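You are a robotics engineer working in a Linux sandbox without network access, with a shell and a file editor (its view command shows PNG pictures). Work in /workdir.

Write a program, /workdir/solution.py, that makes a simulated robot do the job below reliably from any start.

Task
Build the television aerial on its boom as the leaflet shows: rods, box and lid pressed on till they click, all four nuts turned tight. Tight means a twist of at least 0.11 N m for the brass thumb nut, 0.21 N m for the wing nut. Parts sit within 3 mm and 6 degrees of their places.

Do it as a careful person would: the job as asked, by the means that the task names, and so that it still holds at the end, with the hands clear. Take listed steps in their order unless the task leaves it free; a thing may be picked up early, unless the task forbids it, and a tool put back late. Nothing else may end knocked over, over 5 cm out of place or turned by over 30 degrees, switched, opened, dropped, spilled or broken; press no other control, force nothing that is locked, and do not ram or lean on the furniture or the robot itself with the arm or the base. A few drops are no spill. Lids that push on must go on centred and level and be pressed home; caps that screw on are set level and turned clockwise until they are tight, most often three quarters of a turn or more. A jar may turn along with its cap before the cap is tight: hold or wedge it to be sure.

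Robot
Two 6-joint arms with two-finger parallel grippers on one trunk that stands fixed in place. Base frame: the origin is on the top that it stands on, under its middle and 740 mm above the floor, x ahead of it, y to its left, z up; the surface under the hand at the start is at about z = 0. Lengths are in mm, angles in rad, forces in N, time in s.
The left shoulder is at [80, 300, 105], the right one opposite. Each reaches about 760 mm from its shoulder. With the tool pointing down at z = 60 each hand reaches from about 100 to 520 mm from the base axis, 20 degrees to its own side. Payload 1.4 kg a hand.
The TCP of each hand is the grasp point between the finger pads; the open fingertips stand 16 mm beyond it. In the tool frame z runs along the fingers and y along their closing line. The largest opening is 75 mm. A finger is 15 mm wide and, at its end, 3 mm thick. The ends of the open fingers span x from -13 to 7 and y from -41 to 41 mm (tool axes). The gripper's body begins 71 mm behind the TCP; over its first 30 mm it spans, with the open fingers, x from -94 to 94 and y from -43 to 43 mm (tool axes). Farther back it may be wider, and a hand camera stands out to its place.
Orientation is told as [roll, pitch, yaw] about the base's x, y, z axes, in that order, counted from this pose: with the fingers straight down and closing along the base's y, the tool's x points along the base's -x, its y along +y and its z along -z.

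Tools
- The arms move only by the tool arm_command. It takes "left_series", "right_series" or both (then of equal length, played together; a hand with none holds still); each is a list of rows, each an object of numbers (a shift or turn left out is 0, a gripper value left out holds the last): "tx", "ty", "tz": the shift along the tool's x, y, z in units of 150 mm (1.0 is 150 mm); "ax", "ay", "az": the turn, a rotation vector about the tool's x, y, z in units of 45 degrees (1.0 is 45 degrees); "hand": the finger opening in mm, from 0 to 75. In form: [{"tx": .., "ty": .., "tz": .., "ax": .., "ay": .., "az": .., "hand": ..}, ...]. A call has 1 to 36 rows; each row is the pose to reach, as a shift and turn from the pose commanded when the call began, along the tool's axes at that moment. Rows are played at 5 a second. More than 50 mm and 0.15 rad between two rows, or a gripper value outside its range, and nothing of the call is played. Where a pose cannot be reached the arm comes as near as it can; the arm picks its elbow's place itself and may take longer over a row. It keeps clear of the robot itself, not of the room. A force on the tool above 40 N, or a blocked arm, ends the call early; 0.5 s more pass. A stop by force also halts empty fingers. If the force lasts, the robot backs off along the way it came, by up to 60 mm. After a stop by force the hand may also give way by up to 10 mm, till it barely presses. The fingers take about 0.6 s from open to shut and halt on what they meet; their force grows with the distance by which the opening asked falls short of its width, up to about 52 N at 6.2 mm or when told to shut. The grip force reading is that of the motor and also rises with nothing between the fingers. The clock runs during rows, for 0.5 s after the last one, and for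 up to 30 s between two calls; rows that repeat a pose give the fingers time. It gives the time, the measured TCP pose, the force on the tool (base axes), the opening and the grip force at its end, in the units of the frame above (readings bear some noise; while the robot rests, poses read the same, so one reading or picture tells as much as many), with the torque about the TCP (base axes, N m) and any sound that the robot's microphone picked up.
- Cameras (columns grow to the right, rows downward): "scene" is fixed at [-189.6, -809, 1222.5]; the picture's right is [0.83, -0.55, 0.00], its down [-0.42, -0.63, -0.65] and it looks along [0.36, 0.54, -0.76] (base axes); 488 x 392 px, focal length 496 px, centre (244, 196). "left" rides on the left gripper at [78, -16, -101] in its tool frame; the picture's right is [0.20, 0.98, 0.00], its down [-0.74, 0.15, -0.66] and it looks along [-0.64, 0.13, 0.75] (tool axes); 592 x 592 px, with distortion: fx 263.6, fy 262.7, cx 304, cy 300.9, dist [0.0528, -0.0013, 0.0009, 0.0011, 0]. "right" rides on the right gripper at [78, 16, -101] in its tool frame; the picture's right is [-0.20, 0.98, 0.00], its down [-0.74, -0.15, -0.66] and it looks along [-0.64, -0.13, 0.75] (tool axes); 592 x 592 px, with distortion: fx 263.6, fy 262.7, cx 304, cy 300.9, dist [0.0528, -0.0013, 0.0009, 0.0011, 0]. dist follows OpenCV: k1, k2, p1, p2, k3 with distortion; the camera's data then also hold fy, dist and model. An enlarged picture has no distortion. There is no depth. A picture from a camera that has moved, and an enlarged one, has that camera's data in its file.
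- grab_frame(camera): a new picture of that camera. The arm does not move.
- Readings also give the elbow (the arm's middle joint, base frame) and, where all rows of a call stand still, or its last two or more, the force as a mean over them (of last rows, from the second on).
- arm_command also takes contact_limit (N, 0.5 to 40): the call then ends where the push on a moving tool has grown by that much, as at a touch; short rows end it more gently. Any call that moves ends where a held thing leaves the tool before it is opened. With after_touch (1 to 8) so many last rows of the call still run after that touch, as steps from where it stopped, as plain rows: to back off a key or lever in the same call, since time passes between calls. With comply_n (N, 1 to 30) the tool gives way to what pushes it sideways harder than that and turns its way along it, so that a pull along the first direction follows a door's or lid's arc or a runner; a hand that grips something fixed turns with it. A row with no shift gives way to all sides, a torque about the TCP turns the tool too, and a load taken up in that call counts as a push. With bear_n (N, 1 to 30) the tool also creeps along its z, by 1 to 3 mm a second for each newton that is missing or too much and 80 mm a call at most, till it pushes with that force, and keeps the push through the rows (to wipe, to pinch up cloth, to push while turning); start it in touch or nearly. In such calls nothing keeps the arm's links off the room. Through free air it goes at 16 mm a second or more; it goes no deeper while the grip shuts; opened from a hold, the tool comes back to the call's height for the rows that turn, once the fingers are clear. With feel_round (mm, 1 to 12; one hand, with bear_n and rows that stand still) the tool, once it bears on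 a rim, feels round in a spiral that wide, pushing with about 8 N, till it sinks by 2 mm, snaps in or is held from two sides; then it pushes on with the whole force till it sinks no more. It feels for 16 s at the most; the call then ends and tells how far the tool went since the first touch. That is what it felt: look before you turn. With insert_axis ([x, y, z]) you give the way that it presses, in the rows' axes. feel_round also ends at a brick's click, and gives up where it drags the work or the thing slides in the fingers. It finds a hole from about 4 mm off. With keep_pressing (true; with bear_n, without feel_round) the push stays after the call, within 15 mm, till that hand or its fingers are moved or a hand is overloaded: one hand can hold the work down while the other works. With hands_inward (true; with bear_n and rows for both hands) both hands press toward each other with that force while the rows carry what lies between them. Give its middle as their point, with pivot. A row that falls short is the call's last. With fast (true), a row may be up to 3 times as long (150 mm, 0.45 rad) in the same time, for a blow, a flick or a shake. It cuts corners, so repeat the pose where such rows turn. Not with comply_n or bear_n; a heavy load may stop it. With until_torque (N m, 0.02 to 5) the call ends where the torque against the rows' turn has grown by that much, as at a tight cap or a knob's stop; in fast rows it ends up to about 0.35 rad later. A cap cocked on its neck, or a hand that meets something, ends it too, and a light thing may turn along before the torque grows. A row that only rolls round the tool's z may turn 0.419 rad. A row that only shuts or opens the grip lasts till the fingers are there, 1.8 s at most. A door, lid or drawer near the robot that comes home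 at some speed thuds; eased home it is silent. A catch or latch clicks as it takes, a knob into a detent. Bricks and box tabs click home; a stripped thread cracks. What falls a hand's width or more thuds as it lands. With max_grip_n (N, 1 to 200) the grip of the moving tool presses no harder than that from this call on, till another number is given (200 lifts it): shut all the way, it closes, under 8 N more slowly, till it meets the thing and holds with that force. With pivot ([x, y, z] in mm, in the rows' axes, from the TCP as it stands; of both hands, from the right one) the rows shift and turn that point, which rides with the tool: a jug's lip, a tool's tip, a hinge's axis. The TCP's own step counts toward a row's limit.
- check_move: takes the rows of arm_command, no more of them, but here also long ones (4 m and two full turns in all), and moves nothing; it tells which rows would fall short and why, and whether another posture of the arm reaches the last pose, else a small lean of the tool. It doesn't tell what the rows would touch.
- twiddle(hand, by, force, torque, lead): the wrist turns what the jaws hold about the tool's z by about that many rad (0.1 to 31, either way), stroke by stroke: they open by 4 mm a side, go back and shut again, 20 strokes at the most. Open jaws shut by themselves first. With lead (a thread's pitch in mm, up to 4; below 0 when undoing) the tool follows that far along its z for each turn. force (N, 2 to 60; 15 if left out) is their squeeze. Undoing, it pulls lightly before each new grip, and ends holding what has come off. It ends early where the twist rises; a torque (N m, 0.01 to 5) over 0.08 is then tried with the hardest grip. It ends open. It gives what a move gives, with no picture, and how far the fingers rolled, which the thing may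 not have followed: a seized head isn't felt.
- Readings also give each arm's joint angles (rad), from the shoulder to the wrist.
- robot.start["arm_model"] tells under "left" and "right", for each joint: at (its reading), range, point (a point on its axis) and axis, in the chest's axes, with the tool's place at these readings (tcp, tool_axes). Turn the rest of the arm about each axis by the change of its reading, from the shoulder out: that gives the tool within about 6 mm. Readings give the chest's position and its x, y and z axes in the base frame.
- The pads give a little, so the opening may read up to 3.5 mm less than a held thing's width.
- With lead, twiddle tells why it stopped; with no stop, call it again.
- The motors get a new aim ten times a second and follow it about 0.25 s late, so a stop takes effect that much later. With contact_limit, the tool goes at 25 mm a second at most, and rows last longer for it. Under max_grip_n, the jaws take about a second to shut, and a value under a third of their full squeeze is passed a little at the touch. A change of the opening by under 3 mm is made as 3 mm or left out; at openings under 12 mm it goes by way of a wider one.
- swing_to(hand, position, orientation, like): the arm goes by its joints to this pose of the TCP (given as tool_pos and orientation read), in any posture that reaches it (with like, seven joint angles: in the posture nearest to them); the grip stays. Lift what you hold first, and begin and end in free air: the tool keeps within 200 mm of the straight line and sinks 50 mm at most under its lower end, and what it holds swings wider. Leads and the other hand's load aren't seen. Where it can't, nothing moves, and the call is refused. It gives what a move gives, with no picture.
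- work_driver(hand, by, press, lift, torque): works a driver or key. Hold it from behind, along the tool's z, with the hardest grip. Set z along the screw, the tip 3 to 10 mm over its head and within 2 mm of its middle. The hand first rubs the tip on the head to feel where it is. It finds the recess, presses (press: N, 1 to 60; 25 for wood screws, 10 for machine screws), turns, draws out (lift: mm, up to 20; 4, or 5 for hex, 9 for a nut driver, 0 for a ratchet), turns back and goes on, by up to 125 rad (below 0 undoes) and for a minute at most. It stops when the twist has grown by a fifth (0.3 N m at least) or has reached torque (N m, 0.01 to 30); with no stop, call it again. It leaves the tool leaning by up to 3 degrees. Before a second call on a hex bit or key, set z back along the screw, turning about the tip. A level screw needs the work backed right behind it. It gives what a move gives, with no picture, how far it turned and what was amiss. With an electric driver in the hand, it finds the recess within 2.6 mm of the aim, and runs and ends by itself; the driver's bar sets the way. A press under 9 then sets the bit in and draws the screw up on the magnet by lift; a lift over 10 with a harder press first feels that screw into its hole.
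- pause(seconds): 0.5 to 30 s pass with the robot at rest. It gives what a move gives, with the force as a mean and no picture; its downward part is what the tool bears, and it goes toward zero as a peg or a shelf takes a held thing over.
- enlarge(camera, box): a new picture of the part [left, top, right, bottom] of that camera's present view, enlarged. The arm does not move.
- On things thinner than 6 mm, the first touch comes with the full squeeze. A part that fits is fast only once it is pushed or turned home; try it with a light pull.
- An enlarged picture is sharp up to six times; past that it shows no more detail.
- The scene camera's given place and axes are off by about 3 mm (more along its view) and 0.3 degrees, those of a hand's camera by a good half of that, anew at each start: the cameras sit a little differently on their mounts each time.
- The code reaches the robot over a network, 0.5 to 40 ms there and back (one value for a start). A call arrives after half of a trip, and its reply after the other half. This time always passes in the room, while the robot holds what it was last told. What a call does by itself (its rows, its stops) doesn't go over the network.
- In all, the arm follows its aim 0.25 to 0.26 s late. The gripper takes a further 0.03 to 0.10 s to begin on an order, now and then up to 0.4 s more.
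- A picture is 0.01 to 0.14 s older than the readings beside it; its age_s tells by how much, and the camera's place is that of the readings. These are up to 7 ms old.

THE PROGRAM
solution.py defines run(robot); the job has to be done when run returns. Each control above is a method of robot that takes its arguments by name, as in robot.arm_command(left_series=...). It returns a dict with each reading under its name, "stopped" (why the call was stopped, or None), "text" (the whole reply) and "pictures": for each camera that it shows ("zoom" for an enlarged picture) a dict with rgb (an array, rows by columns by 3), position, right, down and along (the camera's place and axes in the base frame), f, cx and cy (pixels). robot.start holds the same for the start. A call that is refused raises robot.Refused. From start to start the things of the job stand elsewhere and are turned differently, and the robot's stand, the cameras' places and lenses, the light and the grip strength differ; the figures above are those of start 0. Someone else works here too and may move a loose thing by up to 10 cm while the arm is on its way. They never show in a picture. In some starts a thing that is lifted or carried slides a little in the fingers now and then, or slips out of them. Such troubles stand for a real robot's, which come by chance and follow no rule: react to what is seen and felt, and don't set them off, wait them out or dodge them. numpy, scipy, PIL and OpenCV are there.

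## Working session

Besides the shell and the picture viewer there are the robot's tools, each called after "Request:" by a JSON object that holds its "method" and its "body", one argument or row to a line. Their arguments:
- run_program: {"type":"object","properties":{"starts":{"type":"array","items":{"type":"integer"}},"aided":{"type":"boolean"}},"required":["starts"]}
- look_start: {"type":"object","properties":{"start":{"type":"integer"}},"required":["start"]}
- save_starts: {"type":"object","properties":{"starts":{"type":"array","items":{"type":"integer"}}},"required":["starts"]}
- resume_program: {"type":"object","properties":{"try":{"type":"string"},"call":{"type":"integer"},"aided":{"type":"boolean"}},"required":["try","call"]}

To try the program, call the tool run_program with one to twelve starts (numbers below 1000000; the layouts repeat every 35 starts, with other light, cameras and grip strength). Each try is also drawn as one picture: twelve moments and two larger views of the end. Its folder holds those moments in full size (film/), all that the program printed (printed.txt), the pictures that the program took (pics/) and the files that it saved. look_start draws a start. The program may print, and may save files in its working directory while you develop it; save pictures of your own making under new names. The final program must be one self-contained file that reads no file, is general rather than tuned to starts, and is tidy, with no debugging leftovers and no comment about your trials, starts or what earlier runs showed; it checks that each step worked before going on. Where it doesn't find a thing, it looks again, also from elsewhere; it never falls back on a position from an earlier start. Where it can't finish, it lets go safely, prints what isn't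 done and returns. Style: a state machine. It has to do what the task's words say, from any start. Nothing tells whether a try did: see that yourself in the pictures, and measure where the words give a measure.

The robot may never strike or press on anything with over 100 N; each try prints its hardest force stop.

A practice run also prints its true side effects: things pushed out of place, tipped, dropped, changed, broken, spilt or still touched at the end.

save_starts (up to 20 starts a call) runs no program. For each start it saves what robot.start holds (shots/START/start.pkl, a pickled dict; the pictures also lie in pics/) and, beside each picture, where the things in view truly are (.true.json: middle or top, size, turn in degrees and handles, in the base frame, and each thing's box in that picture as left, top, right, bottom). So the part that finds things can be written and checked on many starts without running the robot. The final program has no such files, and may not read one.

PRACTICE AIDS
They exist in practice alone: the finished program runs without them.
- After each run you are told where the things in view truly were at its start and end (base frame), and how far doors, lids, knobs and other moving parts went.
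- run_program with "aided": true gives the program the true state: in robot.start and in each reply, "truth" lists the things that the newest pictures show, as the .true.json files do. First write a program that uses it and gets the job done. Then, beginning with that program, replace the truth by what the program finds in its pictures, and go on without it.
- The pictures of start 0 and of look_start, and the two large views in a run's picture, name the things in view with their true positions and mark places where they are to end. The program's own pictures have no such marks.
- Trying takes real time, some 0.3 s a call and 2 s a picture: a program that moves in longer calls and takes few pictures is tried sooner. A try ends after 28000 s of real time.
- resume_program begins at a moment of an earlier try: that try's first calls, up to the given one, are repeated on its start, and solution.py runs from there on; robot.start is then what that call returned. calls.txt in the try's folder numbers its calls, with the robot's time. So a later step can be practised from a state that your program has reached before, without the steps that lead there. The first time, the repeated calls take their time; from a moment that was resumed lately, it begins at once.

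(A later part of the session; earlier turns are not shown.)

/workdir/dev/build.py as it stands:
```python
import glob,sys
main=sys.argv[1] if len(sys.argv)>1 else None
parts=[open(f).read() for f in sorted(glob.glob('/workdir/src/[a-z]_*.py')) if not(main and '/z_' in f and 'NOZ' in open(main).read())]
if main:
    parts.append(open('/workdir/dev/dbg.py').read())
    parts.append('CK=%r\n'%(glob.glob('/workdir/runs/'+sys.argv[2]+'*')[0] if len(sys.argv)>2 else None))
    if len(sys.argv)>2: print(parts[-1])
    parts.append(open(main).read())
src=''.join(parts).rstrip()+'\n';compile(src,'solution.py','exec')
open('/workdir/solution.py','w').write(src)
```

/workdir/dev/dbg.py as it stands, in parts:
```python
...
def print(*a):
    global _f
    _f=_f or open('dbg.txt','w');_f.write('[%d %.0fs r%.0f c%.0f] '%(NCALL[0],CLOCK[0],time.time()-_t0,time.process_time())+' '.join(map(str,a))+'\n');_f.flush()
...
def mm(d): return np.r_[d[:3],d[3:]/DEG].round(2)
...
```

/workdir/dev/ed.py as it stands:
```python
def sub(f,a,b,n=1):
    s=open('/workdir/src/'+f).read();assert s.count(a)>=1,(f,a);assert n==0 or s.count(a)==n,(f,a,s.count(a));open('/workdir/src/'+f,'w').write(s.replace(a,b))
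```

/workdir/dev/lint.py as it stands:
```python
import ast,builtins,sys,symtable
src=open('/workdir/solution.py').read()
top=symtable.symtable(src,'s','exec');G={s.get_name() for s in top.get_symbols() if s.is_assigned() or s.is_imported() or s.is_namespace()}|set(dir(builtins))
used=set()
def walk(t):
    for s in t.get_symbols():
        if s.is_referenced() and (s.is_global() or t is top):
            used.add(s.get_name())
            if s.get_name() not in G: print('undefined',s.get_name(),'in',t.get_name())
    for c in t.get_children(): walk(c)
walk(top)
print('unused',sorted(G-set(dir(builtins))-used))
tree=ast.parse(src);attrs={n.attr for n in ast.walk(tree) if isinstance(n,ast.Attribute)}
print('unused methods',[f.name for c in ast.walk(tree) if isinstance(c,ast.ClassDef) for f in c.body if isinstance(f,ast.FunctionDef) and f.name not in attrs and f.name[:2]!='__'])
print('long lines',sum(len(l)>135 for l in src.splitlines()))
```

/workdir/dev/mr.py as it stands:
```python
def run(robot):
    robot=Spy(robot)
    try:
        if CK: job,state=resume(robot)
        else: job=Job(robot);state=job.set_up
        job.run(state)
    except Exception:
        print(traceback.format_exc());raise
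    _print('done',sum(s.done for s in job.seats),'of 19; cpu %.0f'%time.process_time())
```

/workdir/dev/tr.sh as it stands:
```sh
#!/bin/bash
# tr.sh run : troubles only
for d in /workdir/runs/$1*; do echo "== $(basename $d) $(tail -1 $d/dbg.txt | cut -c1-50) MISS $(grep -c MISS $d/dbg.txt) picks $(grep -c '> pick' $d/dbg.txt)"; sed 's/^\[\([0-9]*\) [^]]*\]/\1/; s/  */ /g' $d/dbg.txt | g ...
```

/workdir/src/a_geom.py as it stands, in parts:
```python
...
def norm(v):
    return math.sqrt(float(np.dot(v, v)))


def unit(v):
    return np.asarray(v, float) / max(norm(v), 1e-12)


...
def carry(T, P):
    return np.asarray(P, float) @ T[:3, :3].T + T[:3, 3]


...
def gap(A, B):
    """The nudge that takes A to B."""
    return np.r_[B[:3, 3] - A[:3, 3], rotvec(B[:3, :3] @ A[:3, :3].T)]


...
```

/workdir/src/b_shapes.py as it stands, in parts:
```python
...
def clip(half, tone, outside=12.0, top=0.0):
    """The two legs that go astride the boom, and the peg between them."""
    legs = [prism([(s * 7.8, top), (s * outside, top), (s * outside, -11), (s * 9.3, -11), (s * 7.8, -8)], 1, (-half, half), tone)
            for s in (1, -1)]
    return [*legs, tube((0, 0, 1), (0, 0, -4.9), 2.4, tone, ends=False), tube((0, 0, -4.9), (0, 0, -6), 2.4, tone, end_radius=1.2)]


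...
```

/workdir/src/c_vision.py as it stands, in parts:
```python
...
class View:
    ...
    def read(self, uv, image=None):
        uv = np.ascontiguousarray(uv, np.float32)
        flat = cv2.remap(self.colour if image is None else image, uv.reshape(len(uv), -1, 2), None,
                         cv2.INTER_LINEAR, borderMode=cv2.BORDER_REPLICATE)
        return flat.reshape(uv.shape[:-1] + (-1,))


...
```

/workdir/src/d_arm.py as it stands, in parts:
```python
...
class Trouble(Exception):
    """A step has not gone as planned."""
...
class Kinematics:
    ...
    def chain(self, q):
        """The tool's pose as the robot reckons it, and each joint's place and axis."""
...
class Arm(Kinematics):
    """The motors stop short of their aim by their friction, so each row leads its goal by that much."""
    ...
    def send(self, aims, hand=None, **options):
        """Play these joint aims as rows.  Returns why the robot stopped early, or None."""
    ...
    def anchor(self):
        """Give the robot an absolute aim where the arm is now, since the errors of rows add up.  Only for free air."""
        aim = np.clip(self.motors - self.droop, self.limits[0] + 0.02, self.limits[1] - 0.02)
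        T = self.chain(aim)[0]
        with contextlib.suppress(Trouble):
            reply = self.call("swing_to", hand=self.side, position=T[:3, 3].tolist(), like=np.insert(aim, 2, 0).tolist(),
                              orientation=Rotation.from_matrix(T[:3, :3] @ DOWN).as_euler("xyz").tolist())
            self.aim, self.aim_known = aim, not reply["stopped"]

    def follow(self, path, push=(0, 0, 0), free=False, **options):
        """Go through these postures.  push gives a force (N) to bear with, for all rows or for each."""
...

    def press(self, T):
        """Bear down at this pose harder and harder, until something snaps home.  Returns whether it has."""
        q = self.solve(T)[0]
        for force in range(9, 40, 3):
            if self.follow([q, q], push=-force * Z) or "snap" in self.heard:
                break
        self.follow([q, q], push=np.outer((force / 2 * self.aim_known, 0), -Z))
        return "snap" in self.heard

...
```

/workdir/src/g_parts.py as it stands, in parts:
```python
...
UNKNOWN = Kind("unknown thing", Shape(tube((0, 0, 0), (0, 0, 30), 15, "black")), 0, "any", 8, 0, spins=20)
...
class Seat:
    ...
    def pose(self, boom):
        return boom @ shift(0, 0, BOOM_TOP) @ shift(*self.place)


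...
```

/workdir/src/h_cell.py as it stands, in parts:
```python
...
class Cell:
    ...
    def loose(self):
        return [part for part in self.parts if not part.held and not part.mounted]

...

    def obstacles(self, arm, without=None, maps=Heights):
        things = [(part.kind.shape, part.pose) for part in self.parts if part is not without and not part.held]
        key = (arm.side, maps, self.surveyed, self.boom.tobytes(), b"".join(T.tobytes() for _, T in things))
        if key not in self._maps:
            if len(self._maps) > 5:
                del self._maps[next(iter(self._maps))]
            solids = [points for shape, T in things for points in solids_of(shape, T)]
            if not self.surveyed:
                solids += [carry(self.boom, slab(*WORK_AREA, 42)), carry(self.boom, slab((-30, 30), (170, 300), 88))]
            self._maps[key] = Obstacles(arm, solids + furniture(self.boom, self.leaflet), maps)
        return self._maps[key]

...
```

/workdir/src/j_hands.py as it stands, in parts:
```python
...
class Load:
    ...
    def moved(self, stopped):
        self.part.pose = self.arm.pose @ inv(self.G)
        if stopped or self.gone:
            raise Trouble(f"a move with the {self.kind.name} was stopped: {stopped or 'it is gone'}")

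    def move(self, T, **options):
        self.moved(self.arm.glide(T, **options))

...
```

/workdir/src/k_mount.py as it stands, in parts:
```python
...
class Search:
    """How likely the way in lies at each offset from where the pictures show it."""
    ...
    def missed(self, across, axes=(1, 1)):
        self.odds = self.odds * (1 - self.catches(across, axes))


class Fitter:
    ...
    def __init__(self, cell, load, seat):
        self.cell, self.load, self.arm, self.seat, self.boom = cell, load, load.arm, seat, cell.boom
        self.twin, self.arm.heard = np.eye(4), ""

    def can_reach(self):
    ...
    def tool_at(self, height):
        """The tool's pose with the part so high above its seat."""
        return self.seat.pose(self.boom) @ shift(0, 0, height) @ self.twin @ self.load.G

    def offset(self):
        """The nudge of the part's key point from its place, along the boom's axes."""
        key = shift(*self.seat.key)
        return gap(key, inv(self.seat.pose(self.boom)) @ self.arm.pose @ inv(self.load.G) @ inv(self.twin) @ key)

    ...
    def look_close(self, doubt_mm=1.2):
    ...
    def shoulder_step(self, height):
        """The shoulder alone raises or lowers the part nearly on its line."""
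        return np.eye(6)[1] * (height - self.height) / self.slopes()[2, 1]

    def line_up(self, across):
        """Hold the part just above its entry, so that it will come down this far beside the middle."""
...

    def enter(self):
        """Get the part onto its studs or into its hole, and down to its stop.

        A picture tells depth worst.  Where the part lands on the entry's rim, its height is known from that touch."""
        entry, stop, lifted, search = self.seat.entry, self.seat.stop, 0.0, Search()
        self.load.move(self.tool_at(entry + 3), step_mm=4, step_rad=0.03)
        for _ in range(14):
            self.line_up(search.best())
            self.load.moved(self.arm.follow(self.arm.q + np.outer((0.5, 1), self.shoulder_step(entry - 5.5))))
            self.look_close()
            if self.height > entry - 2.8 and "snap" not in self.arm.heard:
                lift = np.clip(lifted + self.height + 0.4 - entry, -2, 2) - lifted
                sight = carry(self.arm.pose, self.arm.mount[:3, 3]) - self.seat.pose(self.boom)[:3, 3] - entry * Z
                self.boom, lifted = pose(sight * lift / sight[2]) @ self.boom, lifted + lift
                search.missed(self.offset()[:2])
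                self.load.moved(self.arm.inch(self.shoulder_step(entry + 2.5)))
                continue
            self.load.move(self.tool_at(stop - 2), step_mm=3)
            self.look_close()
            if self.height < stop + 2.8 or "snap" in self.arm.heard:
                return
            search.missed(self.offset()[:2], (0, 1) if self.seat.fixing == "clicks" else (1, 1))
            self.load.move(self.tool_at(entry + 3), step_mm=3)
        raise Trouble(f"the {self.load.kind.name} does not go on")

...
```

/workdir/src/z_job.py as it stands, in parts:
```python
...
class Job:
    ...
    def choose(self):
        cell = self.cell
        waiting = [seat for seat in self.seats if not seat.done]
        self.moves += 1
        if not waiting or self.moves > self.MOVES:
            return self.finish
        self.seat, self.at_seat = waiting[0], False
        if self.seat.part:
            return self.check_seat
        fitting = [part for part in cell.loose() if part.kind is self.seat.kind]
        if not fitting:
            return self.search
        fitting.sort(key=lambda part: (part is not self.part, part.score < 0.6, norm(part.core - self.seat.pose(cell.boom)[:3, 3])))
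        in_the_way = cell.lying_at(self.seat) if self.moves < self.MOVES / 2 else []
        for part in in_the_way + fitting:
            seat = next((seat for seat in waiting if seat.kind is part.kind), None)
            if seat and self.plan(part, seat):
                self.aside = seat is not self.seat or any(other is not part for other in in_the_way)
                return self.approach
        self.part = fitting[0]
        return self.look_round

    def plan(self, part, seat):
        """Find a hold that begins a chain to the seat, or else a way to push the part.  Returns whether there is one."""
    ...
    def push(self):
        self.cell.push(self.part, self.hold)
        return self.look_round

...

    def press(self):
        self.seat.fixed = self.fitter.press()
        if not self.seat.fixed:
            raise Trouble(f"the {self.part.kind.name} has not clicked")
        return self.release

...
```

```bash
cd /workdir; cat > /tmp/e.py <<'EOF'
exec(open('dev/ed.py').read())
old=open('src/k_mount.py').read()
a=old.index('    def enter(self):');b=old.index('    def press(self):')
new='''    def caught(self, height):
        """Whether the part has been stopped above this height, and stays there when the hand feels round for the way in."""
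        def too_high():
            self.look_close()
            return self.height > height and "snap" not in self.arm.heard

        if not too_high():
            return False
        self.landed = self.offset()
        self.arm.feel_round()
        self.load.moved(None)
        return too_high()

    def enter(self):
        """Get the part onto its studs or into its hole, and down to its stop.

        A picture tells depth worst.  Where the part stays on the entry's rim, its height is known from that touch."""
        entry, stop, lifted, search = self.seat.entry, self.seat.stop, 0.0, Search()
        for _ in range(8):
            self.load.move(self.tool_at(entry + 3), step_mm=3, step_rad=0.03)
            self.line_up(search.best())
            self.load.moved(self.arm.follow(self.arm.q + np.outer((0.5, 1), self.shoulder_step(entry - 5.5))))
            if self.caught(entry - 2.8):
                lift = np.clip(lifted + self.landed[2] + 0.4 - entry, -2, 2) - lifted
                sight = carry(self.arm.pose, self.arm.mount[:3, 3]) - self.seat.pose(self.boom)[:3, 3] - entry * Z
                self.boom, lifted = pose(sight * lift / sight[2]) @ self.boom, lifted + lift
                search.missed(self.landed[:2] - (sight * lift / sight[2])[:2])
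                continue
            if self.height > stop + 1 and "snap" not in self.arm.heard:
                self.load.move(self.tool_at(stop - 2), step_mm=3)
            if not self.caught(stop + 2.8):
                return
            search.missed(self.landed[:2], (0, 1) if self.seat.fixing == "clicks" else (1, 1))
        raise Trouble(f"the {self.load.kind.name} does not go on")

'''
open('src/k_mount.py','w').write(old[:a]+new+old[b:])
sub('k_mount.py','''        self.twin, self.arm.heard = np.eye(4), ""''','''        self.twin, self.arm.heard = np.eye(4), ""
        self.landed = None                   # the offset at which the part has last been stopped''')
sub('d_arm.py','''    def press(self, T):''','''    def feel_round(self):
        """Bear down on a rim, and let the robot seek the way in along a spiral."""
        self.send([self.aim] * 3, bear_n=5, feel_round=3, insert_axis=(-self.chain(self.aim)[0][2, :3]).tolist())
        self.anchor()

    def press(self, T):''')
sub('d_arm.py','''since the errors of rows add up.  Only for free air."""''','''since the errors of rows add up.  It ends any push."""''')
sub('z_job.py','''        for part in in_the_way + fitting:
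            seat = next((seat for seat in waiting if seat.kind is part.kind), None)
            if seat and self.plan(part, seat):
                self.aside = seat is not self.seat or any(other is not part for other in in_the_way)''','''        for part in in_the_way + fitting + cell.neighbours(fitting[0])[:3] * (self.moves > 2):
            seat = next((seat for seat in waiting if seat.kind is part.kind), None)
            if seat and self.plan(part, seat):
                self.aside = seat is not self.seat or any(other is not part for other in in_the_way)''')
sub('h_cell.py','''    def obstacles(self, arm, without=None, maps=Heights):''','''    def neighbours(self, part):
        """The loose parts that may keep the nearer hand from this one, the likeliest first."""
        base = min((arm.base for arm in self.arms), key=lambda base: norm(base - part.core))
        lane = part.core + np.outer((0, 60, 120, 180), unit(base - part.core))
        aside = {other: np.linalg.norm(lane - other.core, axis=1).min() for other in self.loose()}
        return sorted((other for other in aside if other.kind not in (part.kind, UNKNOWN) and aside[other] < 110), key=aside.get)

    def obstacles(self, arm, without=None, maps=Heights):''')
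EOF
python /tmp/e.py; cat >> dev/dbg.py <<'EOF'
_fr=Arm.feel_round
def _feel(self):
    t=CLOCK[0];an=self.anchor
    def anchor():
        b=self.pose;F=self.reply[self.side+'_contact_force'];an();print('  FELT %.0fs'%(CLOCK[0]-t),F,'anchor moved',mm(gap(b,self.pose))[:3],self.force,self.aim_known)
    self.anchor=anchor
    try: _fr(self)
    finally: del self.anchor
Arm.feel_round=_feel
def spoil(mmoff=2.0):
    best=Search.best;dice=np.random.default_rng(1)
    def first(self):
        if not hasattr(self,'n'):
            self.n=1;a=dice.uniform(0,6.28);o=mmoff*np.array([math.cos(a),math.sin(a)]);print('  SPOIL',o);return o
        return best(self)
    Search.best=first
EOF
sed -i 's/^    robot=Spy(robot)$/    robot=Spy(robot)\n    if SPOIL and int(robot.start["left_tool_pos"][0]*10)%2: spoil()/' dev/mr.py; echo "SPOIL=True" >> dev/mr.py; cat dev/mr.py; python - <<'EOF'
import pickle
for s in range(20): print(s,int(pickle.load(open(f'/workdir/shots/{s}/start.pkl','rb'))['left_tool_pos'][0]*10)%2,end=' | ')
EOF
```

```text
def run(robot):
    robot=Spy(robot)
    if SPOIL and int(robot.start["left_tool_pos"][0]*10)%2: spoil()
    try:
        if CK: job,state=resume(robot)
        else: job=Job(robot);state=job.set_up
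        job.run(state)
    except Exception:
        print(traceback.format_exc());raise
    _print('done',sum(s.done for s in job.seats),'of 19; cpu %.0f'%time.process_time())
SPOIL=True
0 0 | 1 1 | 2 1 | 3 1 | 4 0 | 5 1 | 6 1 | 7 0 | 8 0 | 9 1 | 10 1 | 11 0 | 12 1 | 13 0 | 14 0 | 15 0 | 16 0 | 17 0 | 18 1 | 19 0 | 
```

```bash
cd /workdir; cp -r src src_bak5; python dev/build.py dev/mr.py; python dev/lint.py | head
```

```text
unused ['HALF_TURN', 'field', 'quiet', 'run', 'sys', 'wrap']
unused methods []
long lines 27
```

Request:
{"method": "run_program", "body": {
  "starts": [6,7,10,11,13,17,18,49,51,39,40,37],
  "aided": true
}}

```text
start 6: the program ran to its end; ended at 3296 s after 1982 calls; force stops 0; side effects: none; picture: runs/046_start6/film.png
truly, at the start (base frame, mm): folded dipole middle [340.0, 297.0, 15.0], turned 103.0 degrees; matching board middle [541.0, 298.0, 7.0], turned -170.0 degrees; mast clamp block middle [435.0, 75.0, 11.0], turned 132.0 degrees; mast clamp strap middle [537.0, 109.0, 8.0], turned -111.0 degrees; short aerial rod middle [162.0, -90.0, 8.0], turned 31.0 degrees; short aerial rod middle [187.0, -268.0, 8.0], turned 122.0 degrees; short aerial rod middle [430.0, -312.0, 8.0], turned -129.0 degrees; short aerial rod middle [490.0, -571.0, 8.0], turned 96.0 degrees; short aerial rod middle [201.0, -448.0, 8.0], turned -123.0 degrees; short aerial rod middle [578.0, -409.0, 8.0], turned -16.0 degrees; short aerial rod middle [448.0, -425.0, 8.0], turned 109.0 degrees; short aerial rod middle [517.0, -302.0, 14.0], turned 3.0 degrees; long reflector rod middle [412.0, 376.0, 8.0], turned -92.0 degrees; junction box base middle [421.0, 179.0, 19.0], turned 120.0 degrees; brass thumb nut middle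 [199.0, 60.0, 9.0], turned -157.0 degrees; junction box lid middle [503.0, -51.0, 18.0], turned 93.0 degrees
truly, at the end (base frame, mm): folded dipole middle [330.0, 30.0, 45.0], turned -91.0 degrees; mast clamp block middle [330.0, 157.0, 42.0], turned 90.0 degrees; mast clamp strap middle [330.0, 156.0, 61.0], turned -89.0 degrees; short aerial rod middle [330.0, -40.0, 34.0], turned 90.0 degrees; short aerial rod middle [330.0, -83.0, 34.0], turned 90.0 degrees; short aerial rod middle [330.0, -126.0, 34.0], turned -90.0 degrees; short aerial rod middle [330.0, -341.0, 34.0], turned -90.0 degrees; short aerial rod middle [330.0, -255.0, 34.0], turned 90.0 degrees; short aerial rod middle [330.0, -298.0, 34.0], turned -90.0 degrees; short aerial rod middle [330.0, -212.0, 34.0], turned 90.0 degrees; short aerial rod middle [330.0, -169.0, 34.0], turned -90.0 degrees; long reflector rod middle [330.0, 91.0, 34.0], turned 90.0 degrees; junction box lid middle [330.0, 12.0, 53.0], turned -90.0 degrees; wing nut middle [330.0, 131.0, 68.0], turned 140.0 degrees; wing nut middle [330.0, 183.0, 68.0], turned 151.0 degrees; yellow plug-in module middle [287.0, -672.0, 32.0], turned -90.0 degrees
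done 19 of 19; cpu 188

start 7: the program ran to its end; ended at 3581 s after 2085 calls; force stops 0; side effects: none; picture: runs/046_start7/film.png
truly, at the start (base frame, mm): folded dipole middle [541.0, 442.0, 11.0], turned 7.0 degrees; matching board middle [659.0, 347.0, 7.0], turned 2.0 degrees; mast clamp block middle [738.0, 383.0, 11.0], turned -31.0 degrees; mast clamp strap middle [450.0, 514.0, 8.0], turned -57.0 degrees; short aerial rod middle [215.0, -247.0, 8.0], turned -2.0 degrees; short aerial rod middle [142.0, -397.0, 8.0], turned 112.0 degrees; short aerial rod middle [393.0, -297.0, 8.0], turned 4.0 degrees; short aerial rod middle [448.0, -445.0, 8.0], turned 24.0 degrees; short aerial rod middle [622.0, -295.0, 8.0], turned -77.0 degrees; short aerial rod middle [586.0, -382.0, 8.0], turned 73.0 degrees; short aerial rod middle [123.0, -103.0, 8.0], turned -16.0 degrees; short aerial rod middle [495.0, -187.0, 8.0], turned -71.0 degrees; long reflector rod middle [292.0, 425.0, 14.0], turned -62.0 degrees; junction box base middle [469.0, 248.0, 19.0], turned -131.0 degrees; brass thumb nut middle [463.0, 148.0, 9.0], turned -130.0 degrees; junction box lid middle [472.0, 47.0, 18.0], turned 167.0 degrees
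truly, at the end (base frame, mm): folded dipole middle [330.0, 130.0, 45.0], turned -90.0 degrees; mast clamp block middle [329.0, 257.0, 42.0], turned -89.0 degrees; mast clamp strap middle [330.0, 258.0, 61.0], turned -90.0 degrees; short aerial rod middle [330.0, -26.0, 34.0], turned -90.0 degrees; short aerial rod middle [330.0, -112.0, 34.0], turned 90.0 degrees; short aerial rod middle [330.0, -69.0, 34.0], turned -90.0 degrees; short aerial rod middle [330.0, -155.0, 34.0], turned 89.0 degrees; short aerial rod middle [280.0, -405.0, 14.0], turned -45.0 degrees; short aerial rod middle [330.0, -198.0, 34.0], turned 90.0 degrees; short aerial rod middle [330.0, 60.0, 34.0], turned -90.0 degrees; short aerial rod middle [330.0, 17.0, 34.0], turned -89.0 degrees; long reflector rod middle [330.0, 191.0, 34.0], turned -90.0 degrees; junction box base middle [330.0, 112.0, 39.0], turned -90.0 degrees; junction box lid middle [330.0, 112.0, 53.0], turned -90.0 degrees; wing nut middle [330.0, 283.0, 68.0], turned 172.0 degrees; tuner module middle [287.0, -658.0, 31.0], turned -90.0 degrees
done 18 of 19; cpu 212

start 10: the program ran to its end; ended at 3328 s after 2093 calls; force stops 0; side effects: none; picture: runs/046_start10/film.png
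truly, at the start (base frame, mm): folded dipole middle [287.0, 255.0, 15.0], turned 83.0 degrees; matching board middle [189.0, -37.0, 7.0], turned 107.0 degrees; mast clamp block middle [342.0, 429.0, 11.0], turned -173.0 degrees; mast clamp strap middle [538.0, 284.0, 8.0], turned -120.0 degrees; short aerial rod middle [209.0, -593.0, 8.0], turned -73.0 degrees; short aerial rod middle [242.0, -354.0, 8.0], turned -13.0 degrees; short aerial rod middle [309.0, -466.0, 8.0], turned -180.0 degrees; short aerial rod middle [430.0, -507.0, 14.0], turned -2.0 degrees; short aerial rod middle [411.0, -190.0, 8.0], turned -160.0 degrees; short aerial rod middle [503.0, -559.0, 8.0], turned -13.0 degrees; short aerial rod middle [489.0, -313.0, 8.0], turned 175.0 degrees; long reflector rod middle [374.0, 354.0, 8.0], turned -85.0 degrees; junction box base middle [464.0, 138.0, 19.0], turned 85.0 degrees; brass thumb nut middle [494.0, -203.0, 9.0], turned 152.0 degrees; brass thumb nut middle [170.0, -229.0, 9.0], turned -67.0 degrees; junction box lid middle [551.0, 453.0, 18.0], turned -166.0 degrees
truly, at the end (base frame, mm): folded dipole middle [330.0, 29.0, 45.0], turned -91.0 degrees; mast clamp block middle [330.0, 156.0, 42.0], turned 90.0 degrees; mast clamp strap middle [330.0, 157.0, 61.0], turned 89.0 degrees; short aerial rod middle [330.0, -298.0, 34.0], turned 89.0 degrees; short aerial rod middle [330.0, -126.0, 34.0], turned -90.0 degrees; short aerial rod middle [330.0, -169.0, 34.0], turned -90.0 degrees; short aerial rod middle [330.0, -212.0, 34.0], turned 90.0 degrees; short aerial rod middle [330.0, -341.0, 34.0], turned -90.0 degrees; short aerial rod middle [330.0, -255.0, 34.0], turned -91.0 degrees; long reflector rod middle [330.0,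 91.0, 34.0], turned 89.0 degrees; junction box base middle [330.0, 12.0, 39.0], turned -90.0 degrees; junction box lid middle [330.0, 12.0, 53.0], turned -90.0 degrees; wing nut middle [330.0, 131.0, 68.0], turned -38.0 degrees; wing nut middle [330.0, 183.0, 68.0], turned 149.0 degrees; yellow plug-in module middle [287.0, -672.0, 32.0], turned -90.0 degrees; tuner module middle [287.0, -758.0, 31.0], turned -90.0 degrees
done 19 of 19; cpu 144

start 11: the program ran to its end; ended at 3263 s after 2012 calls; force stops 0; side effects: none; picture: runs/046_start11/film.png
truly, at the start (base frame, mm): folded dipole middle [355.0, 268.0, 20.0], turned -90.0 degrees; matching board middle [426.0, -187.0, 7.0], turned -56.0 degrees; mast clamp block middle [513.0, 412.0, 11.0], turned -177.0 degrees; mast clamp strap middle [709.0, 367.0, 8.0], turned -21.0 degrees; short aerial rod middle [145.0, -492.0, 8.0], turned 94.0 degrees; short aerial rod middle [207.0, -229.0, 8.0], turned 168.0 degrees; short aerial rod middle [378.0, -489.0, 8.0], turned -152.0 degrees; short aerial rod middle [600.0, -425.0, 8.0], turned -117.0 degrees; short aerial rod middle [451.0, -324.0, 8.0], turned 11.0 degrees; short aerial rod middle [599.0, -577.0, 8.0], turned -171.0 degrees; short aerial rod middle [507.0, -177.0, 8.0], turned -176.0 degrees; short aerial rod middle [650.0, -354.0, 8.0], turned 88.0 degrees; long reflector rod middle [496.0, 347.0, 8.0], turned 84.0 degrees; junction box base middle [544.0, 205.0, 19.0], turned -141.0 degrees; brass thumb nut middle [456.0, -25.0, 9.0], turned 138.0 degrees; brass thumb nut middle [402.0, -104.0, 9.0], turned 28.0 degrees
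truly, at the end (base frame, mm): folded dipole middle [330.0, 30.0, 45.0], turned -92.0 degrees; mast clamp block middle [330.0, 157.0, 42.0], turned 90.0 degrees; mast clamp strap middle [330.0, 157.0, 61.0], turned -90.0 degrees; short aerial rod middle [330.0, -212.0, 34.0], turned -90.0 degrees; short aerial rod middle [330.0, -83.0, 34.0], turned -90.0 degrees; short aerial rod middle [330.0, -169.0, 34.0], turned -90.0 degrees; short aerial rod middle [330.0, -255.0, 34.0], turned -90.0 degrees; short aerial rod middle [330.0, -126.0, 34.0], turned 89.0 degrees; short aerial rod middle [330.0, -341.0, 34.0], turned -91.0 degrees; short aerial rod middle [330.0, -40.0, 34.0], turned -90.0 degrees; short aerial rod middle [330.0, -298.0, 34.0], turned -90.0 degrees; long reflector rod middle [330.0, 91.0, 34.0], turned 89.0 degrees; junction box lid middle [330.0, 12.0, 53.0], turned -90.0 degrees; yellow plug-in module middle [287.0, -672.0, 32.0], turned -90.0 degrees; tuner module middle [287.0, -758.0, 31.0], turned -90.0 degrees; white plug-in module middle [347.0, -672.0, 32.0], turned -90.0 degrees
done 19 of 19; cpu 147

start 13: the program ran to its end; ended at 3134 s after 1882 calls; force stops 0; side effects: none; picture: runs/046_start13/film.png
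truly, at the start (base frame, mm): folded dipole middle [150.0, 113.0, 11.0], turned -176.0 degrees; matching board middle [430.0, 102.0, 7.0], turned -41.0 degrees; mast clamp block middle [432.0, -16.0, 11.0], turned 90.0 degrees; mast clamp strap middle [500.0, 111.0, 8.0], turned -111.0 degrees; short aerial rod middle [248.0, -440.0, 14.0], turned -14.0 degrees; short aerial rod middle [296.0, -459.0, 14.0], turned -1.0 degrees; short aerial rod middle [632.0, -403.0, 8.0], turned 42.0 degrees; short aerial rod middle [50.0, -449.0, 8.0], turned -85.0 degrees; short aerial rod middle [465.0, -443.0, 8.0], turned -176.0 degrees; short aerial rod middle [444.0, -166.0, 8.0], turned -35.0 degrees; short aerial rod middle [398.0, -431.0, 8.0], turned -178.0 degrees; short aerial rod middle [229.0, -266.0, 8.0], turned -55.0 degrees; long reflector rod middle [457.0, 336.0, 8.0], turned 177.0 degrees; junction box base middle [637.0, 230.0, 19.0], turned 156.0 degrees; brass thumb nut middle [220.0, -54.0, 9.0], turned -76.0 degrees; brass thumb nut middle [506.0, -291.0, 9.0], turned -130.0 degrees
truly, at the end (base frame, mm): folded dipole middle [330.0, 29.0, 45.0], turned -91.0 degrees; mast clamp block middle [330.0, 157.0, 42.0], turned 90.0 degrees; mast clamp strap middle [329.0, 157.0, 61.0], turned 90.0 degrees; short aerial rod middle [330.0, -126.0, 34.0], turned -91.0 degrees; short aerial rod middle [330.0, -169.0, 34.0], turned 90.0 degrees; short aerial rod middle [330.0, -341.0, 34.0], turned -91.0 degrees; short aerial rod middle [330.0, -298.0, 34.0], turned -90.0 degrees; short aerial rod middle [330.0, -212.0, 34.0], turned 89.0 degrees; short aerial rod middle [330.0, -40.0, 34.0], turned 91.0 degrees; short aerial rod middle [330.0, -255.0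, 34.0], turned -91.0 degrees; short aerial rod middle [330.0, -83.0, 34.0], turned 90.0 degrees; long reflector rod middle [330.0, 91.0, 34.0], turned 89.0 degrees; junction box base middle [330.0, 12.0, 39.0], turned 90.0 degrees; junction box lid middle [330.0, 12.0, 53.0], turned 90.0 degrees; yellow plug-in module middle [287.0, -672.0, 32.0], turned -90.0 degrees; tuner module middle [287.0, -758.0, 31.0], turned -90.0 degrees
done 19 of 19; cpu 149

start 17: the program ran to its end; ended at 3106 s after 1860 calls; force stops 0; side effects: none; picture: runs/046_start17/film.png
truly, at the start (base frame, mm): folded dipole middle [355.0, 318.0, 20.0], turned -90.0 degrees; matching board middle [196.0, -98.0, 7.0], turned 175.0 degrees; mast clamp block middle [641.0, 254.0, 11.0], turned -112.0 degrees; mast clamp strap middle [452.0, 76.0, 8.0], turned -107.0 degrees; short aerial rod middle [234.0, -374.0, 8.0], turned -113.0 degrees; short aerial rod middle [146.0, -465.0, 8.0], turned -92.0 degrees; short aerial rod middle [168.0, -242.0, 8.0], turned 148.0 degrees; short aerial rod middle [574.0, -390.0, 8.0], turned -84.0 degrees; short aerial rod middle [394.0, -427.0, 8.0], turned -62.0 degrees; short aerial rod middle [579.0, -519.0, 8.0], turned -94.0 degrees; short aerial rod middle [452.0, -321.0, 8.0], turned 73.0 degrees; short aerial rod middle [431.0, -75.0, 8.0], turned -37.0 degrees; long reflector rod middle [344.0, 426.0, 8.0], turned -86.0 degrees; junction box base middle [540.0, 314.0, 19.0], turned 105.0 degrees; brass thumb nut middle [177.0, 182.0, 9.0], turned 105.0 degrees; brass thumb nut middle [390.0, 42.0, 9.0], turned -19.0 degrees
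truly, at the end (base frame, mm): folded dipole middle [330.0, 80.0, 45.0], turned -91.0 degrees; mast clamp block middle [330.0, 207.0, 42.0], turned -90.0 degrees; mast clamp strap middle [330.0, 206.0, 61.0], turned 90.0 degrees; short aerial rod middle [330.0, -119.0, 34.0], turned -90.0 degrees; short aerial rod middle [330.0, -248.0, 34.0], turned 89.0 degrees; short aerial rod middle [330.0, -33.0, 34.0], turned -89.0 degrees; short aerial rod middle [330.0, -205.0, 34.0], turned 90.0 degrees; short aerial rod middle [330.0, -162.0, 34.0], turned -90.0 degrees; short aerial rod middle [330.0, -291.0, 34.0], turned 90.0 degrees; short aerial rod middle [330.0, -76.0, 34.0], turned -90.0 degrees; short aerial rod middle [330.0, 10.0, 34.0], turned -91.0 degrees; long reflector rod middle [330.0, 141.0, 34.0], turned 90.0 degrees; junction box base middle [330.0, 62.0, 39.0], turned 90.0 degrees; junction box lid middle [330.0, 62.0, 53.0], turned -90.0 degrees; yellow plug-in module middle [287.0, -622.0, 32.0], turned -90.0 degrees; tuner module middle [287.0, -708.0, 31.0], turned -90.0 degrees
done 19 of 19; cpu 164

start 18: the program ran to its end; ended at 3381 s after 2058 calls; force stops 0; side effects: none; picture: runs/046_start18/film.png
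truly, at the start (base frame, mm): folded dipole middle [238.0, 190.0, 11.0], turned -7.0 degrees; matching board middle [193.0, 4.0, 7.0], turned -95.0 degrees; mast clamp block middle [422.0, -46.0, 11.0], turned 97.0 degrees; mast clamp strap middle [458.0, 73.0, 8.0], turned -170.0 degrees; short aerial rod middle [300.0, -535.0, 8.0], turned -1.0 degrees; short aerial rod middle [225.0, -382.0, 8.0], turned 48.0 degrees; short aerial rod middle [420.0, -468.0, 8.0], turned 1.0 degrees; short aerial rod middle [495.0, -366.0, 8.0], turned 173.0 degrees; short aerial rod middle [633.0, -392.0, 8.0], turned -27.0 degrees; short aerial rod middle [426.0, -259.0, 8.0], turned -163.0 degrees; short aerial rod middle [264.0, -129.0, 8.0], turned 177.0 degrees; long reflector rod middle [315.0, 411.0, 8.0], turned 60.0 degrees; junction box base middle [512.0, 232.0, 19.0], turned 4.0 degrees; junction box lid middle [174.0, -75.0, 18.0], turned -60.0 degrees; wing nut middle [469.0, 148.0, 5.0], turned -157.0 degrees; wing nut middle [483.0, -72.0, 5.0], turned 151.0 degrees
truly, at the end (base frame, mm): folded dipole middle [330.0, 29.0, 45.0], turned -90.0 degrees; mast clamp block middle [330.0, 156.0, 42.0], turned 90.0 degrees; mast clamp strap middle [330.0, 157.0, 61.0], turned 89.0 degrees; short aerial rod middle [330.0, -255.0, 34.0], turned -91.0 degrees; short aerial rod middle [330.0, -298.0, 34.0], turned 89.0 degrees; short aerial rod middle [330.0, -126.0, 34.0], turned -90.0 degrees; short aerial rod middle [330.0, -212.0, 34.0], turned -90.0 degrees; short aerial rod middle [330.0, -169.0, 34.0], turned -90.0 degrees; short aerial rod middle [330.0, -341.0, 34.0], turned 89.0 degrees; short aerial rod middle [330.0, -83.0, 34.0], turned 90.0 degrees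; long reflector rod middle [330.0, 91.0, 34.0], turned -89.0 degrees; yellow plug-in module middle [287.0, -672.0, 32.0], turned -90.0 degrees; burnt light plate middle [255.0, 710.0, 7.0], turned -90.0 degrees; tuner module middle [287.0, -758.0, 31.0], turned -90.0 degrees; white plug-in module middle [347.0, -672.0, 32.0], turned -90.0 degrees; new light plate middle [255.0, 800.0, 7.0], turned -90.0 degrees
done 19 of 19; cpu 136

start 49: the program ran to its end; ended at 3239 s after 1849 calls; force stops 0; side effects: none; picture: runs/046_start49/film.png
truly, at the start (base frame, mm): folded dipole middle [449.0, 571.0, 14.0], turned 91.0 degrees; matching board middle [472.0, 166.0, 7.0], turned 179.0 degrees; mast clamp block middle [604.0, 656.0, 11.0], turned -153.0 degrees; mast clamp strap middle [469.0, 457.0, 8.0], turned 74.0 degrees; short aerial rod middle [152.0, 5.0, 8.0], turned 87.0 degrees; short aerial rod middle [577.0, -212.0, 8.0], turned -14.0 degrees; short aerial rod middle [226.0, -156.0, 8.0], turned -57.0 degrees; short aerial rod middle [222.0, -63.0, 8.0], turned 78.0 degrees; short aerial rod middle [373.0, -182.0, 8.0], turned -13.0 degrees; short aerial rod middle [394.0, 130.0, 8.0], turned 179.0 degrees; short aerial rod middle [421.0, 242.0, 8.0], turned 76.0 degrees; long reflector rod middle [299.0, 741.0, 8.0], turned -78.0 degrees; junction box base middle [452.0, 332.0, 19.0], turned 31.0 degrees; brass thumb nut middle [382.0, 298.0, 9.0], turned -48.0 degrees; brass thumb nut middle [475.0, 58.0, 9.0], turned 161.0 degrees; junction box lid middle [640.0, 559.0, 18.0], turned 51.0 degrees
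truly, at the end (base frame, mm): folded dipole middle [330.0, 329.0, 45.0], turned -91.0 degrees; mast clamp block middle [330.0, 456.0, 42.0], turned -90.0 degrees; mast clamp strap middle [330.0, 457.0, 61.0], turned 90.0 degrees; short aerial rod middle [330.0, 131.0, 34.0], turned 90.0 degrees; short aerial rod middle [330.0, -41.0, 34.0], turned 89.0 degrees; short aerial rod middle [330.0, 45.0, 34.0], turned -90.0 degrees; short aerial rod middle [330.0, 88.0, 34.0], turned 90.0 degrees; short aerial rod middle [330.0, 2.0, 34.0], turned 89.0 degrees; short aerial rod middle [330.0, 217.0, 34.0], turned 90.0 degrees; short aerial rod middle [330.0, 260.0, 34.0], turned 90.0 degrees; short aerial rod middle [330.0, 174.0, 34.0], turned -90.0 degrees; long reflector rod middle [330.0, 391.0, 34.0], turned 91.0 degrees; junction box lid middle [330.0, 312.0, 53.0], turned -90.0 degrees; tuner module middle [287.0, -458.0, 31.0], turned -90.0 degrees; red plug-in module middle [347.0, -458.0, 32.0], turned -90.0 degrees; yellow plug-in module middle [287.0, -372.0, 32.0], turned -90.0 degrees
done 19 of 19; cpu 153

start 51: the program ran to its end; ended at 3070 s after 1875 calls; force stops 1, the hardest at 40 N; side effects: none; picture: runs/046_start51/film.png
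truly, at the start (base frame, mm): folded dipole middle [355.0, 168.0, 20.0], turned -90.0 degrees; matching board middle [527.0, 25.0, 7.0], turned 96.0 degrees; mast clamp block middle [418.0, 86.0, 11.0], turned 18.0 degrees; mast clamp strap middle [534.0, 313.0, 8.0], turned 34.0 degrees; short aerial rod middle [252.0, -647.0, 8.0], turned -97.0 degrees; short aerial rod middle [458.0, -364.0, 8.0], turned 8.0 degrees; short aerial rod middle [175.0, -372.0, 8.0], turned 93.0 degrees; short aerial rod middle [398.0, -573.0, 8.0], turned -91.0 degrees; short aerial rod middle [502.0, -512.0, 8.0], turned 171.0 degrees; short aerial rod middle [686.0, -519.0, 8.0], turned -179.0 degrees; short aerial rod middle [526.0, -327.0, 8.0], turned -15.0 degrees; long reflector rod middle [313.0, 313.0, 8.0], turned 54.0 degrees; junction box base middle [634.0, 177.0, 19.0], turned -117.0 degrees; junction box lid middle [442.0, -227.0, 18.0], turned -31.0 degrees; wing nut middle [243.0, -490.0, 5.0], turned 45.0 degrees; yellow plug-in module middle [287.0, -772.0, 32.0], turned -90.0 degrees
truly, at the end (base frame, mm): folded dipole middle [329.0, -70.0, 45.0], turned -91.0 degrees; mast clamp block middle [330.0, 57.0, 42.0], turned -90.0 degrees; mast clamp strap middle [330.0, 56.0, 61.0], turned -90.0 degrees; short aerial rod middle [330.0, -398.0, 34.0], turned -91.0 degrees; short aerial rod middle [330.0, -183.0, 34.0], turned -91.0 degrees; short aerial rod middle [330.0, -312.0, 34.0], turned 89.0 degrees; short aerial rod middle [330.0, -355.0, 34.0], turned 90.0 degrees; short aerial rod middle [330.0, -269.0, 34.0], turned -91.0 degrees; short aerial rod middle [330.0, -441.0, 34.0], turned -90.0 degrees; short aerial rod middle [330.0, -226.0, 34.0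], turned -91.0 degrees; long reflector rod middle [330.0, -9.0, 34.0], turned 91.0 degrees; junction box base middle [330.0, -88.0, 39.0], turned 90.0 degrees; junction box lid middle [330.0, -88.0, 53.0], turned -90.0 degrees; wing nut middle [330.0, 83.0, 68.0], turned -50.0 degrees; wing nut middle [330.0, 31.0, 68.0], turned -57.0 degrees; burnt light plate middle [255.0, 610.0, 7.0], turned -90.0 degrees
done 19 of 19; cpu 132

start 39: the program did not end by itself; ended at 403 s after 243 calls; force stops 0; side effects: none; picture: runs/046_start39/film.png
truly, at the start (base frame, mm): folded dipole middle [193.0, 98.0, 11.0], turned -46.0 degrees; matching board middle [426.0, -19.0, 7.0], turned 29.0 degrees; mast clamp block middle [610.0, 104.0, 11.0], turned 12.0 degrees; mast clamp strap middle [466.0, 93.0, 8.0], turned -93.0 degrees; short aerial rod middle [559.0, -620.0, 8.0], turned -145.0 degrees; short aerial rod middle [163.0, -318.0, 8.0], turned -155.0 degrees; short aerial rod middle [72.0, -630.0, 8.0], turned -40.0 degrees; short aerial rod middle [489.0, -317.0, 8.0], turned -11.0 degrees; short aerial rod middle [406.0, -557.0, 8.0], turned 165.0 degrees; short aerial rod middle [220.0, -191.0, 8.0], turned 55.0 degrees; short aerial rod middle [387.0, -328.0, 8.0], turned -174.0 degrees; long reflector rod middle [612.0, 308.0, 8.0], turned -172.0 degrees; junction box base middle [290.0, 283.0, 19.0], turned 4.0 degrees; brass thumb nut middle [460.0, -218.0, 9.0], turned 5.0 degrees; brass thumb nut middle [196.0, -70.0, 9.0], turned 14.0 degrees; junction box lid middle [481.0, -138.0, 18.0], turned 95.0 degrees
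truly, at the end (base frame, mm): folded dipole middle [193.0, 98.0, 11.0], turned -46.0 degrees; matching board middle [426.0, -19.0, 7.0], turned 29.0 degrees; mast clamp block middle [329.0, 57.0, 42.0], turned -90.0 degrees; mast clamp strap middle [329.0, 58.0, 61.0], turned 90.0 degrees; short aerial rod middle [559.0, -620.0, 8.0], turned -145.0 degrees; short aerial rod middle [163.0, -318.0, 8.0], turned -155.0 degrees; short aerial rod middle [72.0, -630.0, 8.0], turned -40.0 degrees; short aerial rod middle [566.0, -481.0, 8.0], turned 73.0 degrees; short aerial rod middle [406.0, -557.0, 8.0], turned 165.0 degrees; short aerial rod middle [220.0, -191.0, 8.0], turned 55.0 degrees; short aerial rod middle [387.0, -328.0, 8.0], turned -174.0 degrees; long reflector rod middle [612.0, 308.0, 8.0], turned -172.0 degrees; junction box base middle [290.0, 283.0, 19.0], turned 4.0 degrees; brass thumb nut middle [196.0, -70.0, 9.0], turned 14.0 degrees; junction box lid middle [481.0, -138.0, 18.0], turned 95.0 degrees; wing nut middle [375.0, -158.0, 5.0], turned 33.0 degrees

start 40: the program ran to its end; ended at 3898 s after 2378 calls; force stops 0; side effects: none; picture: runs/046_start40/film.png
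truly, at the start (base frame, mm): folded dipole middle [570.0, 162.0, 11.0], turned -88.0 degrees; matching board middle [163.0, -86.0, 7.0], turned -56.0 degrees; mast clamp strap middle [523.0, 264.0, 8.0], turned 8.0 degrees; short aerial rod middle [168.0, -615.0, 8.0], turned -121.0 degrees; short aerial rod middle [179.0, -451.0, 8.0], turned 166.0 degrees; short aerial rod middle [544.0, -620.0, 8.0], turned 162.0 degrees; short aerial rod middle [410.0, -309.0, 8.0], turned 164.0 degrees; short aerial rod middle [394.0, -538.0, 8.0], turned 160.0 degrees; short aerial rod middle [619.0, -514.0, 8.0], turned -90.0 degrees; short aerial rod middle [462.0, -189.0, 8.0], turned -85.0 degrees; short aerial rod middle [184.0, -263.0, 8.0], turned -137.0 degrees; long reflector rod middle [276.0, 229.0, 8.0], turned 76.0 degrees; junction box base middle [510.0, 25.0, 19.0], turned -84.0 degrees; brass thumb nut middle [499.0, -438.0, 9.0], turned -100.0 degrees; brass thumb nut middle [261.0, -173.0, 9.0], turned -101.0 degrees; junction box lid middle [505.0, -75.0, 18.0], turned -23.0 degrees
truly, at the end (base frame, mm): folded dipole middle [330.0, -70.0, 45.0], turned -91.0 degrees; mast clamp block middle [329.0, 57.0, 42.0], turned -89.0 degrees; mast clamp strap middle [330.0, 56.0, 61.0], turned -90.0 degrees; short aerial rod middle [330.0, -355.0, 34.0], turned 90.0 degrees; short aerial rod middle [330.0, -269.0, 34.0], turned -90.0 degrees; short aerial rod middle [330.0, -398.0, 34.0], turned -90.0 degrees; short aerial rod middle [330.0, -183.0, 34.0], turned -90.0 degrees; short aerial rod middle [330.0, -312.0, 34.0], turned -90.0 degrees; short aerial rod middle [330.0, -441.0, 34.0], turned -90.0 degrees; short aerial rod middle [330.0, -140.0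, 34.0], turned -90.0 degrees; short aerial rod middle [330.0, -226.0, 34.0], turned -90.0 degrees; long reflector rod middle [330.0, -9.0, 34.0], turned -89.0 degrees; junction box base middle [330.0, -88.0, 39.0], turned -90.0 degrees; junction box lid middle [330.0, -88.0, 53.0], turned -90.0 degrees; wing nut middle [330.0, 83.0, 68.0], turned -55.0 degrees; wing nut middle [330.0, 31.0, 68.0], turned -62.0 degrees
done 19 of 19; cpu 249

start 37: the program ran to its end; ended at 3380 s after 2015 calls; force stops 0; side effects: none; picture: runs/046_start37/film.png
truly, at the start (base frame, mm): folded dipole middle [275.0, 389.0, 15.0], turned -88.0 degrees; matching board middle [634.0, 408.0, 7.0], turned 172.0 degrees; mast clamp block middle [466.0, 570.0, 11.0], turned -88.0 degrees; mast clamp strap middle [389.0, 568.0, 8.0], turned 78.0 degrees; short aerial rod middle [220.0, -365.0, 8.0], turned -98.0 degrees; short aerial rod middle [161.0, -62.0, 8.0], turned 12.0 degrees; short aerial rod middle [362.0, -275.0, 8.0], turned -86.0 degrees; short aerial rod middle [424.0, -383.0, 8.0], turned -19.0 degrees; short aerial rod middle [462.0, -49.0, 8.0], turned 51.0 degrees; short aerial rod middle [696.0, -170.0, 8.0], turned -86.0 degrees; short aerial rod middle [242.0, 59.0, 8.0], turned 156.0 degrees; short aerial rod middle [449.0, -198.0, 8.0], turned -69.0 degrees; long reflector rod middle [321.0, 477.0, 14.0], turned -78.0 degrees; junction box base middle [547.0, 526.0, 19.0], turned 18.0 degrees; junction box lid middle [529.0, 386.0, 18.0], turned -150.0 degrees; blue plug-in module middle [407.0, -522.0, 32.0], turned -90.0 degrees
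truly, at the end (base frame, mm): folded dipole middle [330.0, 180.0, 45.0], turned -91.0 degrees; mast clamp block middle [329.0, 307.0, 42.0], turned -89.0 degrees; mast clamp strap middle [329.0, 307.0, 61.0], turned -90.0 degrees; short aerial rod middle [330.0, -105.0, 34.0], turned 89.0 degrees; short aerial rod middle [330.0, 24.0, 34.0], turned 91.0 degrees; short aerial rod middle [330.0, -62.0, 34.0], turned -91.0 degrees; short aerial rod middle [330.0, -148.0, 34.0], turned 90.0 degrees; short aerial rod middle [330.0, 67.0, 34.0], turned -89.0 degrees; short aerial rod middle [330.0, -191.0, 34.0], turned -91.0 degrees; short aerial rod middle [330.0, 110.0, 34.0], turned -89.0 degrees; short aerial rod middle [330.0, -19.0, 34.0], turned -89.0 degrees; long reflector rod middle [330.0, 241.0, 34.0], turned -90.0 degrees; junction box lid middle [330.0, 162.0, 53.0], turned 90.0 degrees; tuner module middle [287.0, -608.0, 31.0], turned -90.0 degrees; yellow plug-in module middle [287.0, -522.0, 32.0], turned -90.0 degrees; red plug-in module middle [347.0, -608.0, 32.0], turned -90.0 degrees
done 19 of 19; cpu 150
```

```bash
cd /workdir; dev/tr.sh 046 16
```

```text
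== 046_start10 [2093 3328s r4632 c144] The aerial is built. MISS 9 picks 37
404 pick: fingers did not shut on wing nut|
== 046_start11 [2012 3263s r4169 c147] The aerial is built. MISS 0 picks 44
x2 698 pick: fingers met something at box base|797 press: box base has not clicked|1719 pick: fingers did not shut on rod|
== 046_start13 [1882 3134s r4020 c149] The aerial is built. MISS 0 picks 43
244 pick: fingers did not shut on wing nut|625 fit: left arm was stopped on its way:  held thing left tool|1138 fit: a pose is out of reach|1412 put_down: left arm was stopped on its way:  held thing left tool|
== 046_start17 [1860 3106s r3984 c164] The aerial is built. MISS 0 picks 43
x3 147 approach: there is no clear way|1606 pick: fingers did not shut on rod|
== 046_start18 [2058 3381s r4621 c136] The aerial is built. MISS 8 picks 43
950 pick: thumb nut is no longer under hand|982 approach: there is no clear way|
== 046_start37 [2015 3380s r4699 c150] The aerial is built. MISS 7 picks 43
235 pick: fingers did not shut on wing nut|1746 put_down: a move with rod was stopped:  held thing left tool|
== 046_start39 [243 403s r441 c50]   chain wing nut [ 372. -156.  MISS 0 picks 3

== 046_start40 [2378 3898s r5288 c249] The aerial is built. MISS 7 picks 46
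2248 pick: rod does not show in hand|2284 pick: fingers did not shut on rod|
== 046_start49 [1849 3239s r4283 c153] The aerial is built. MISS 0 picks 43
x2 256 pick: fingers did not shut on wing nut|
== 046_start51 [1875 3070s r3984 c132] The aerial is built. MISS 0 picks 39
294 put_down: a move with wing nut was stopped:  force on tool passed its limit at 40 N (the reading|997 screw: fingers did not shut on thumb nut|
== 046_start6 [1982 3296s r4276 c188] The aerial is built. MISS 5 picks 38

== 046_start7 [2085 3581s r4527 c212] Not done: rod MISS 4 picks 43
1076 fit: reflector has slid too far in hand|1652 put_down: right arm was stopped on its way:  held thing left tool|1881 fit: a move with rod was stopped: it is gone|1927 press: rod has not clicked|
```

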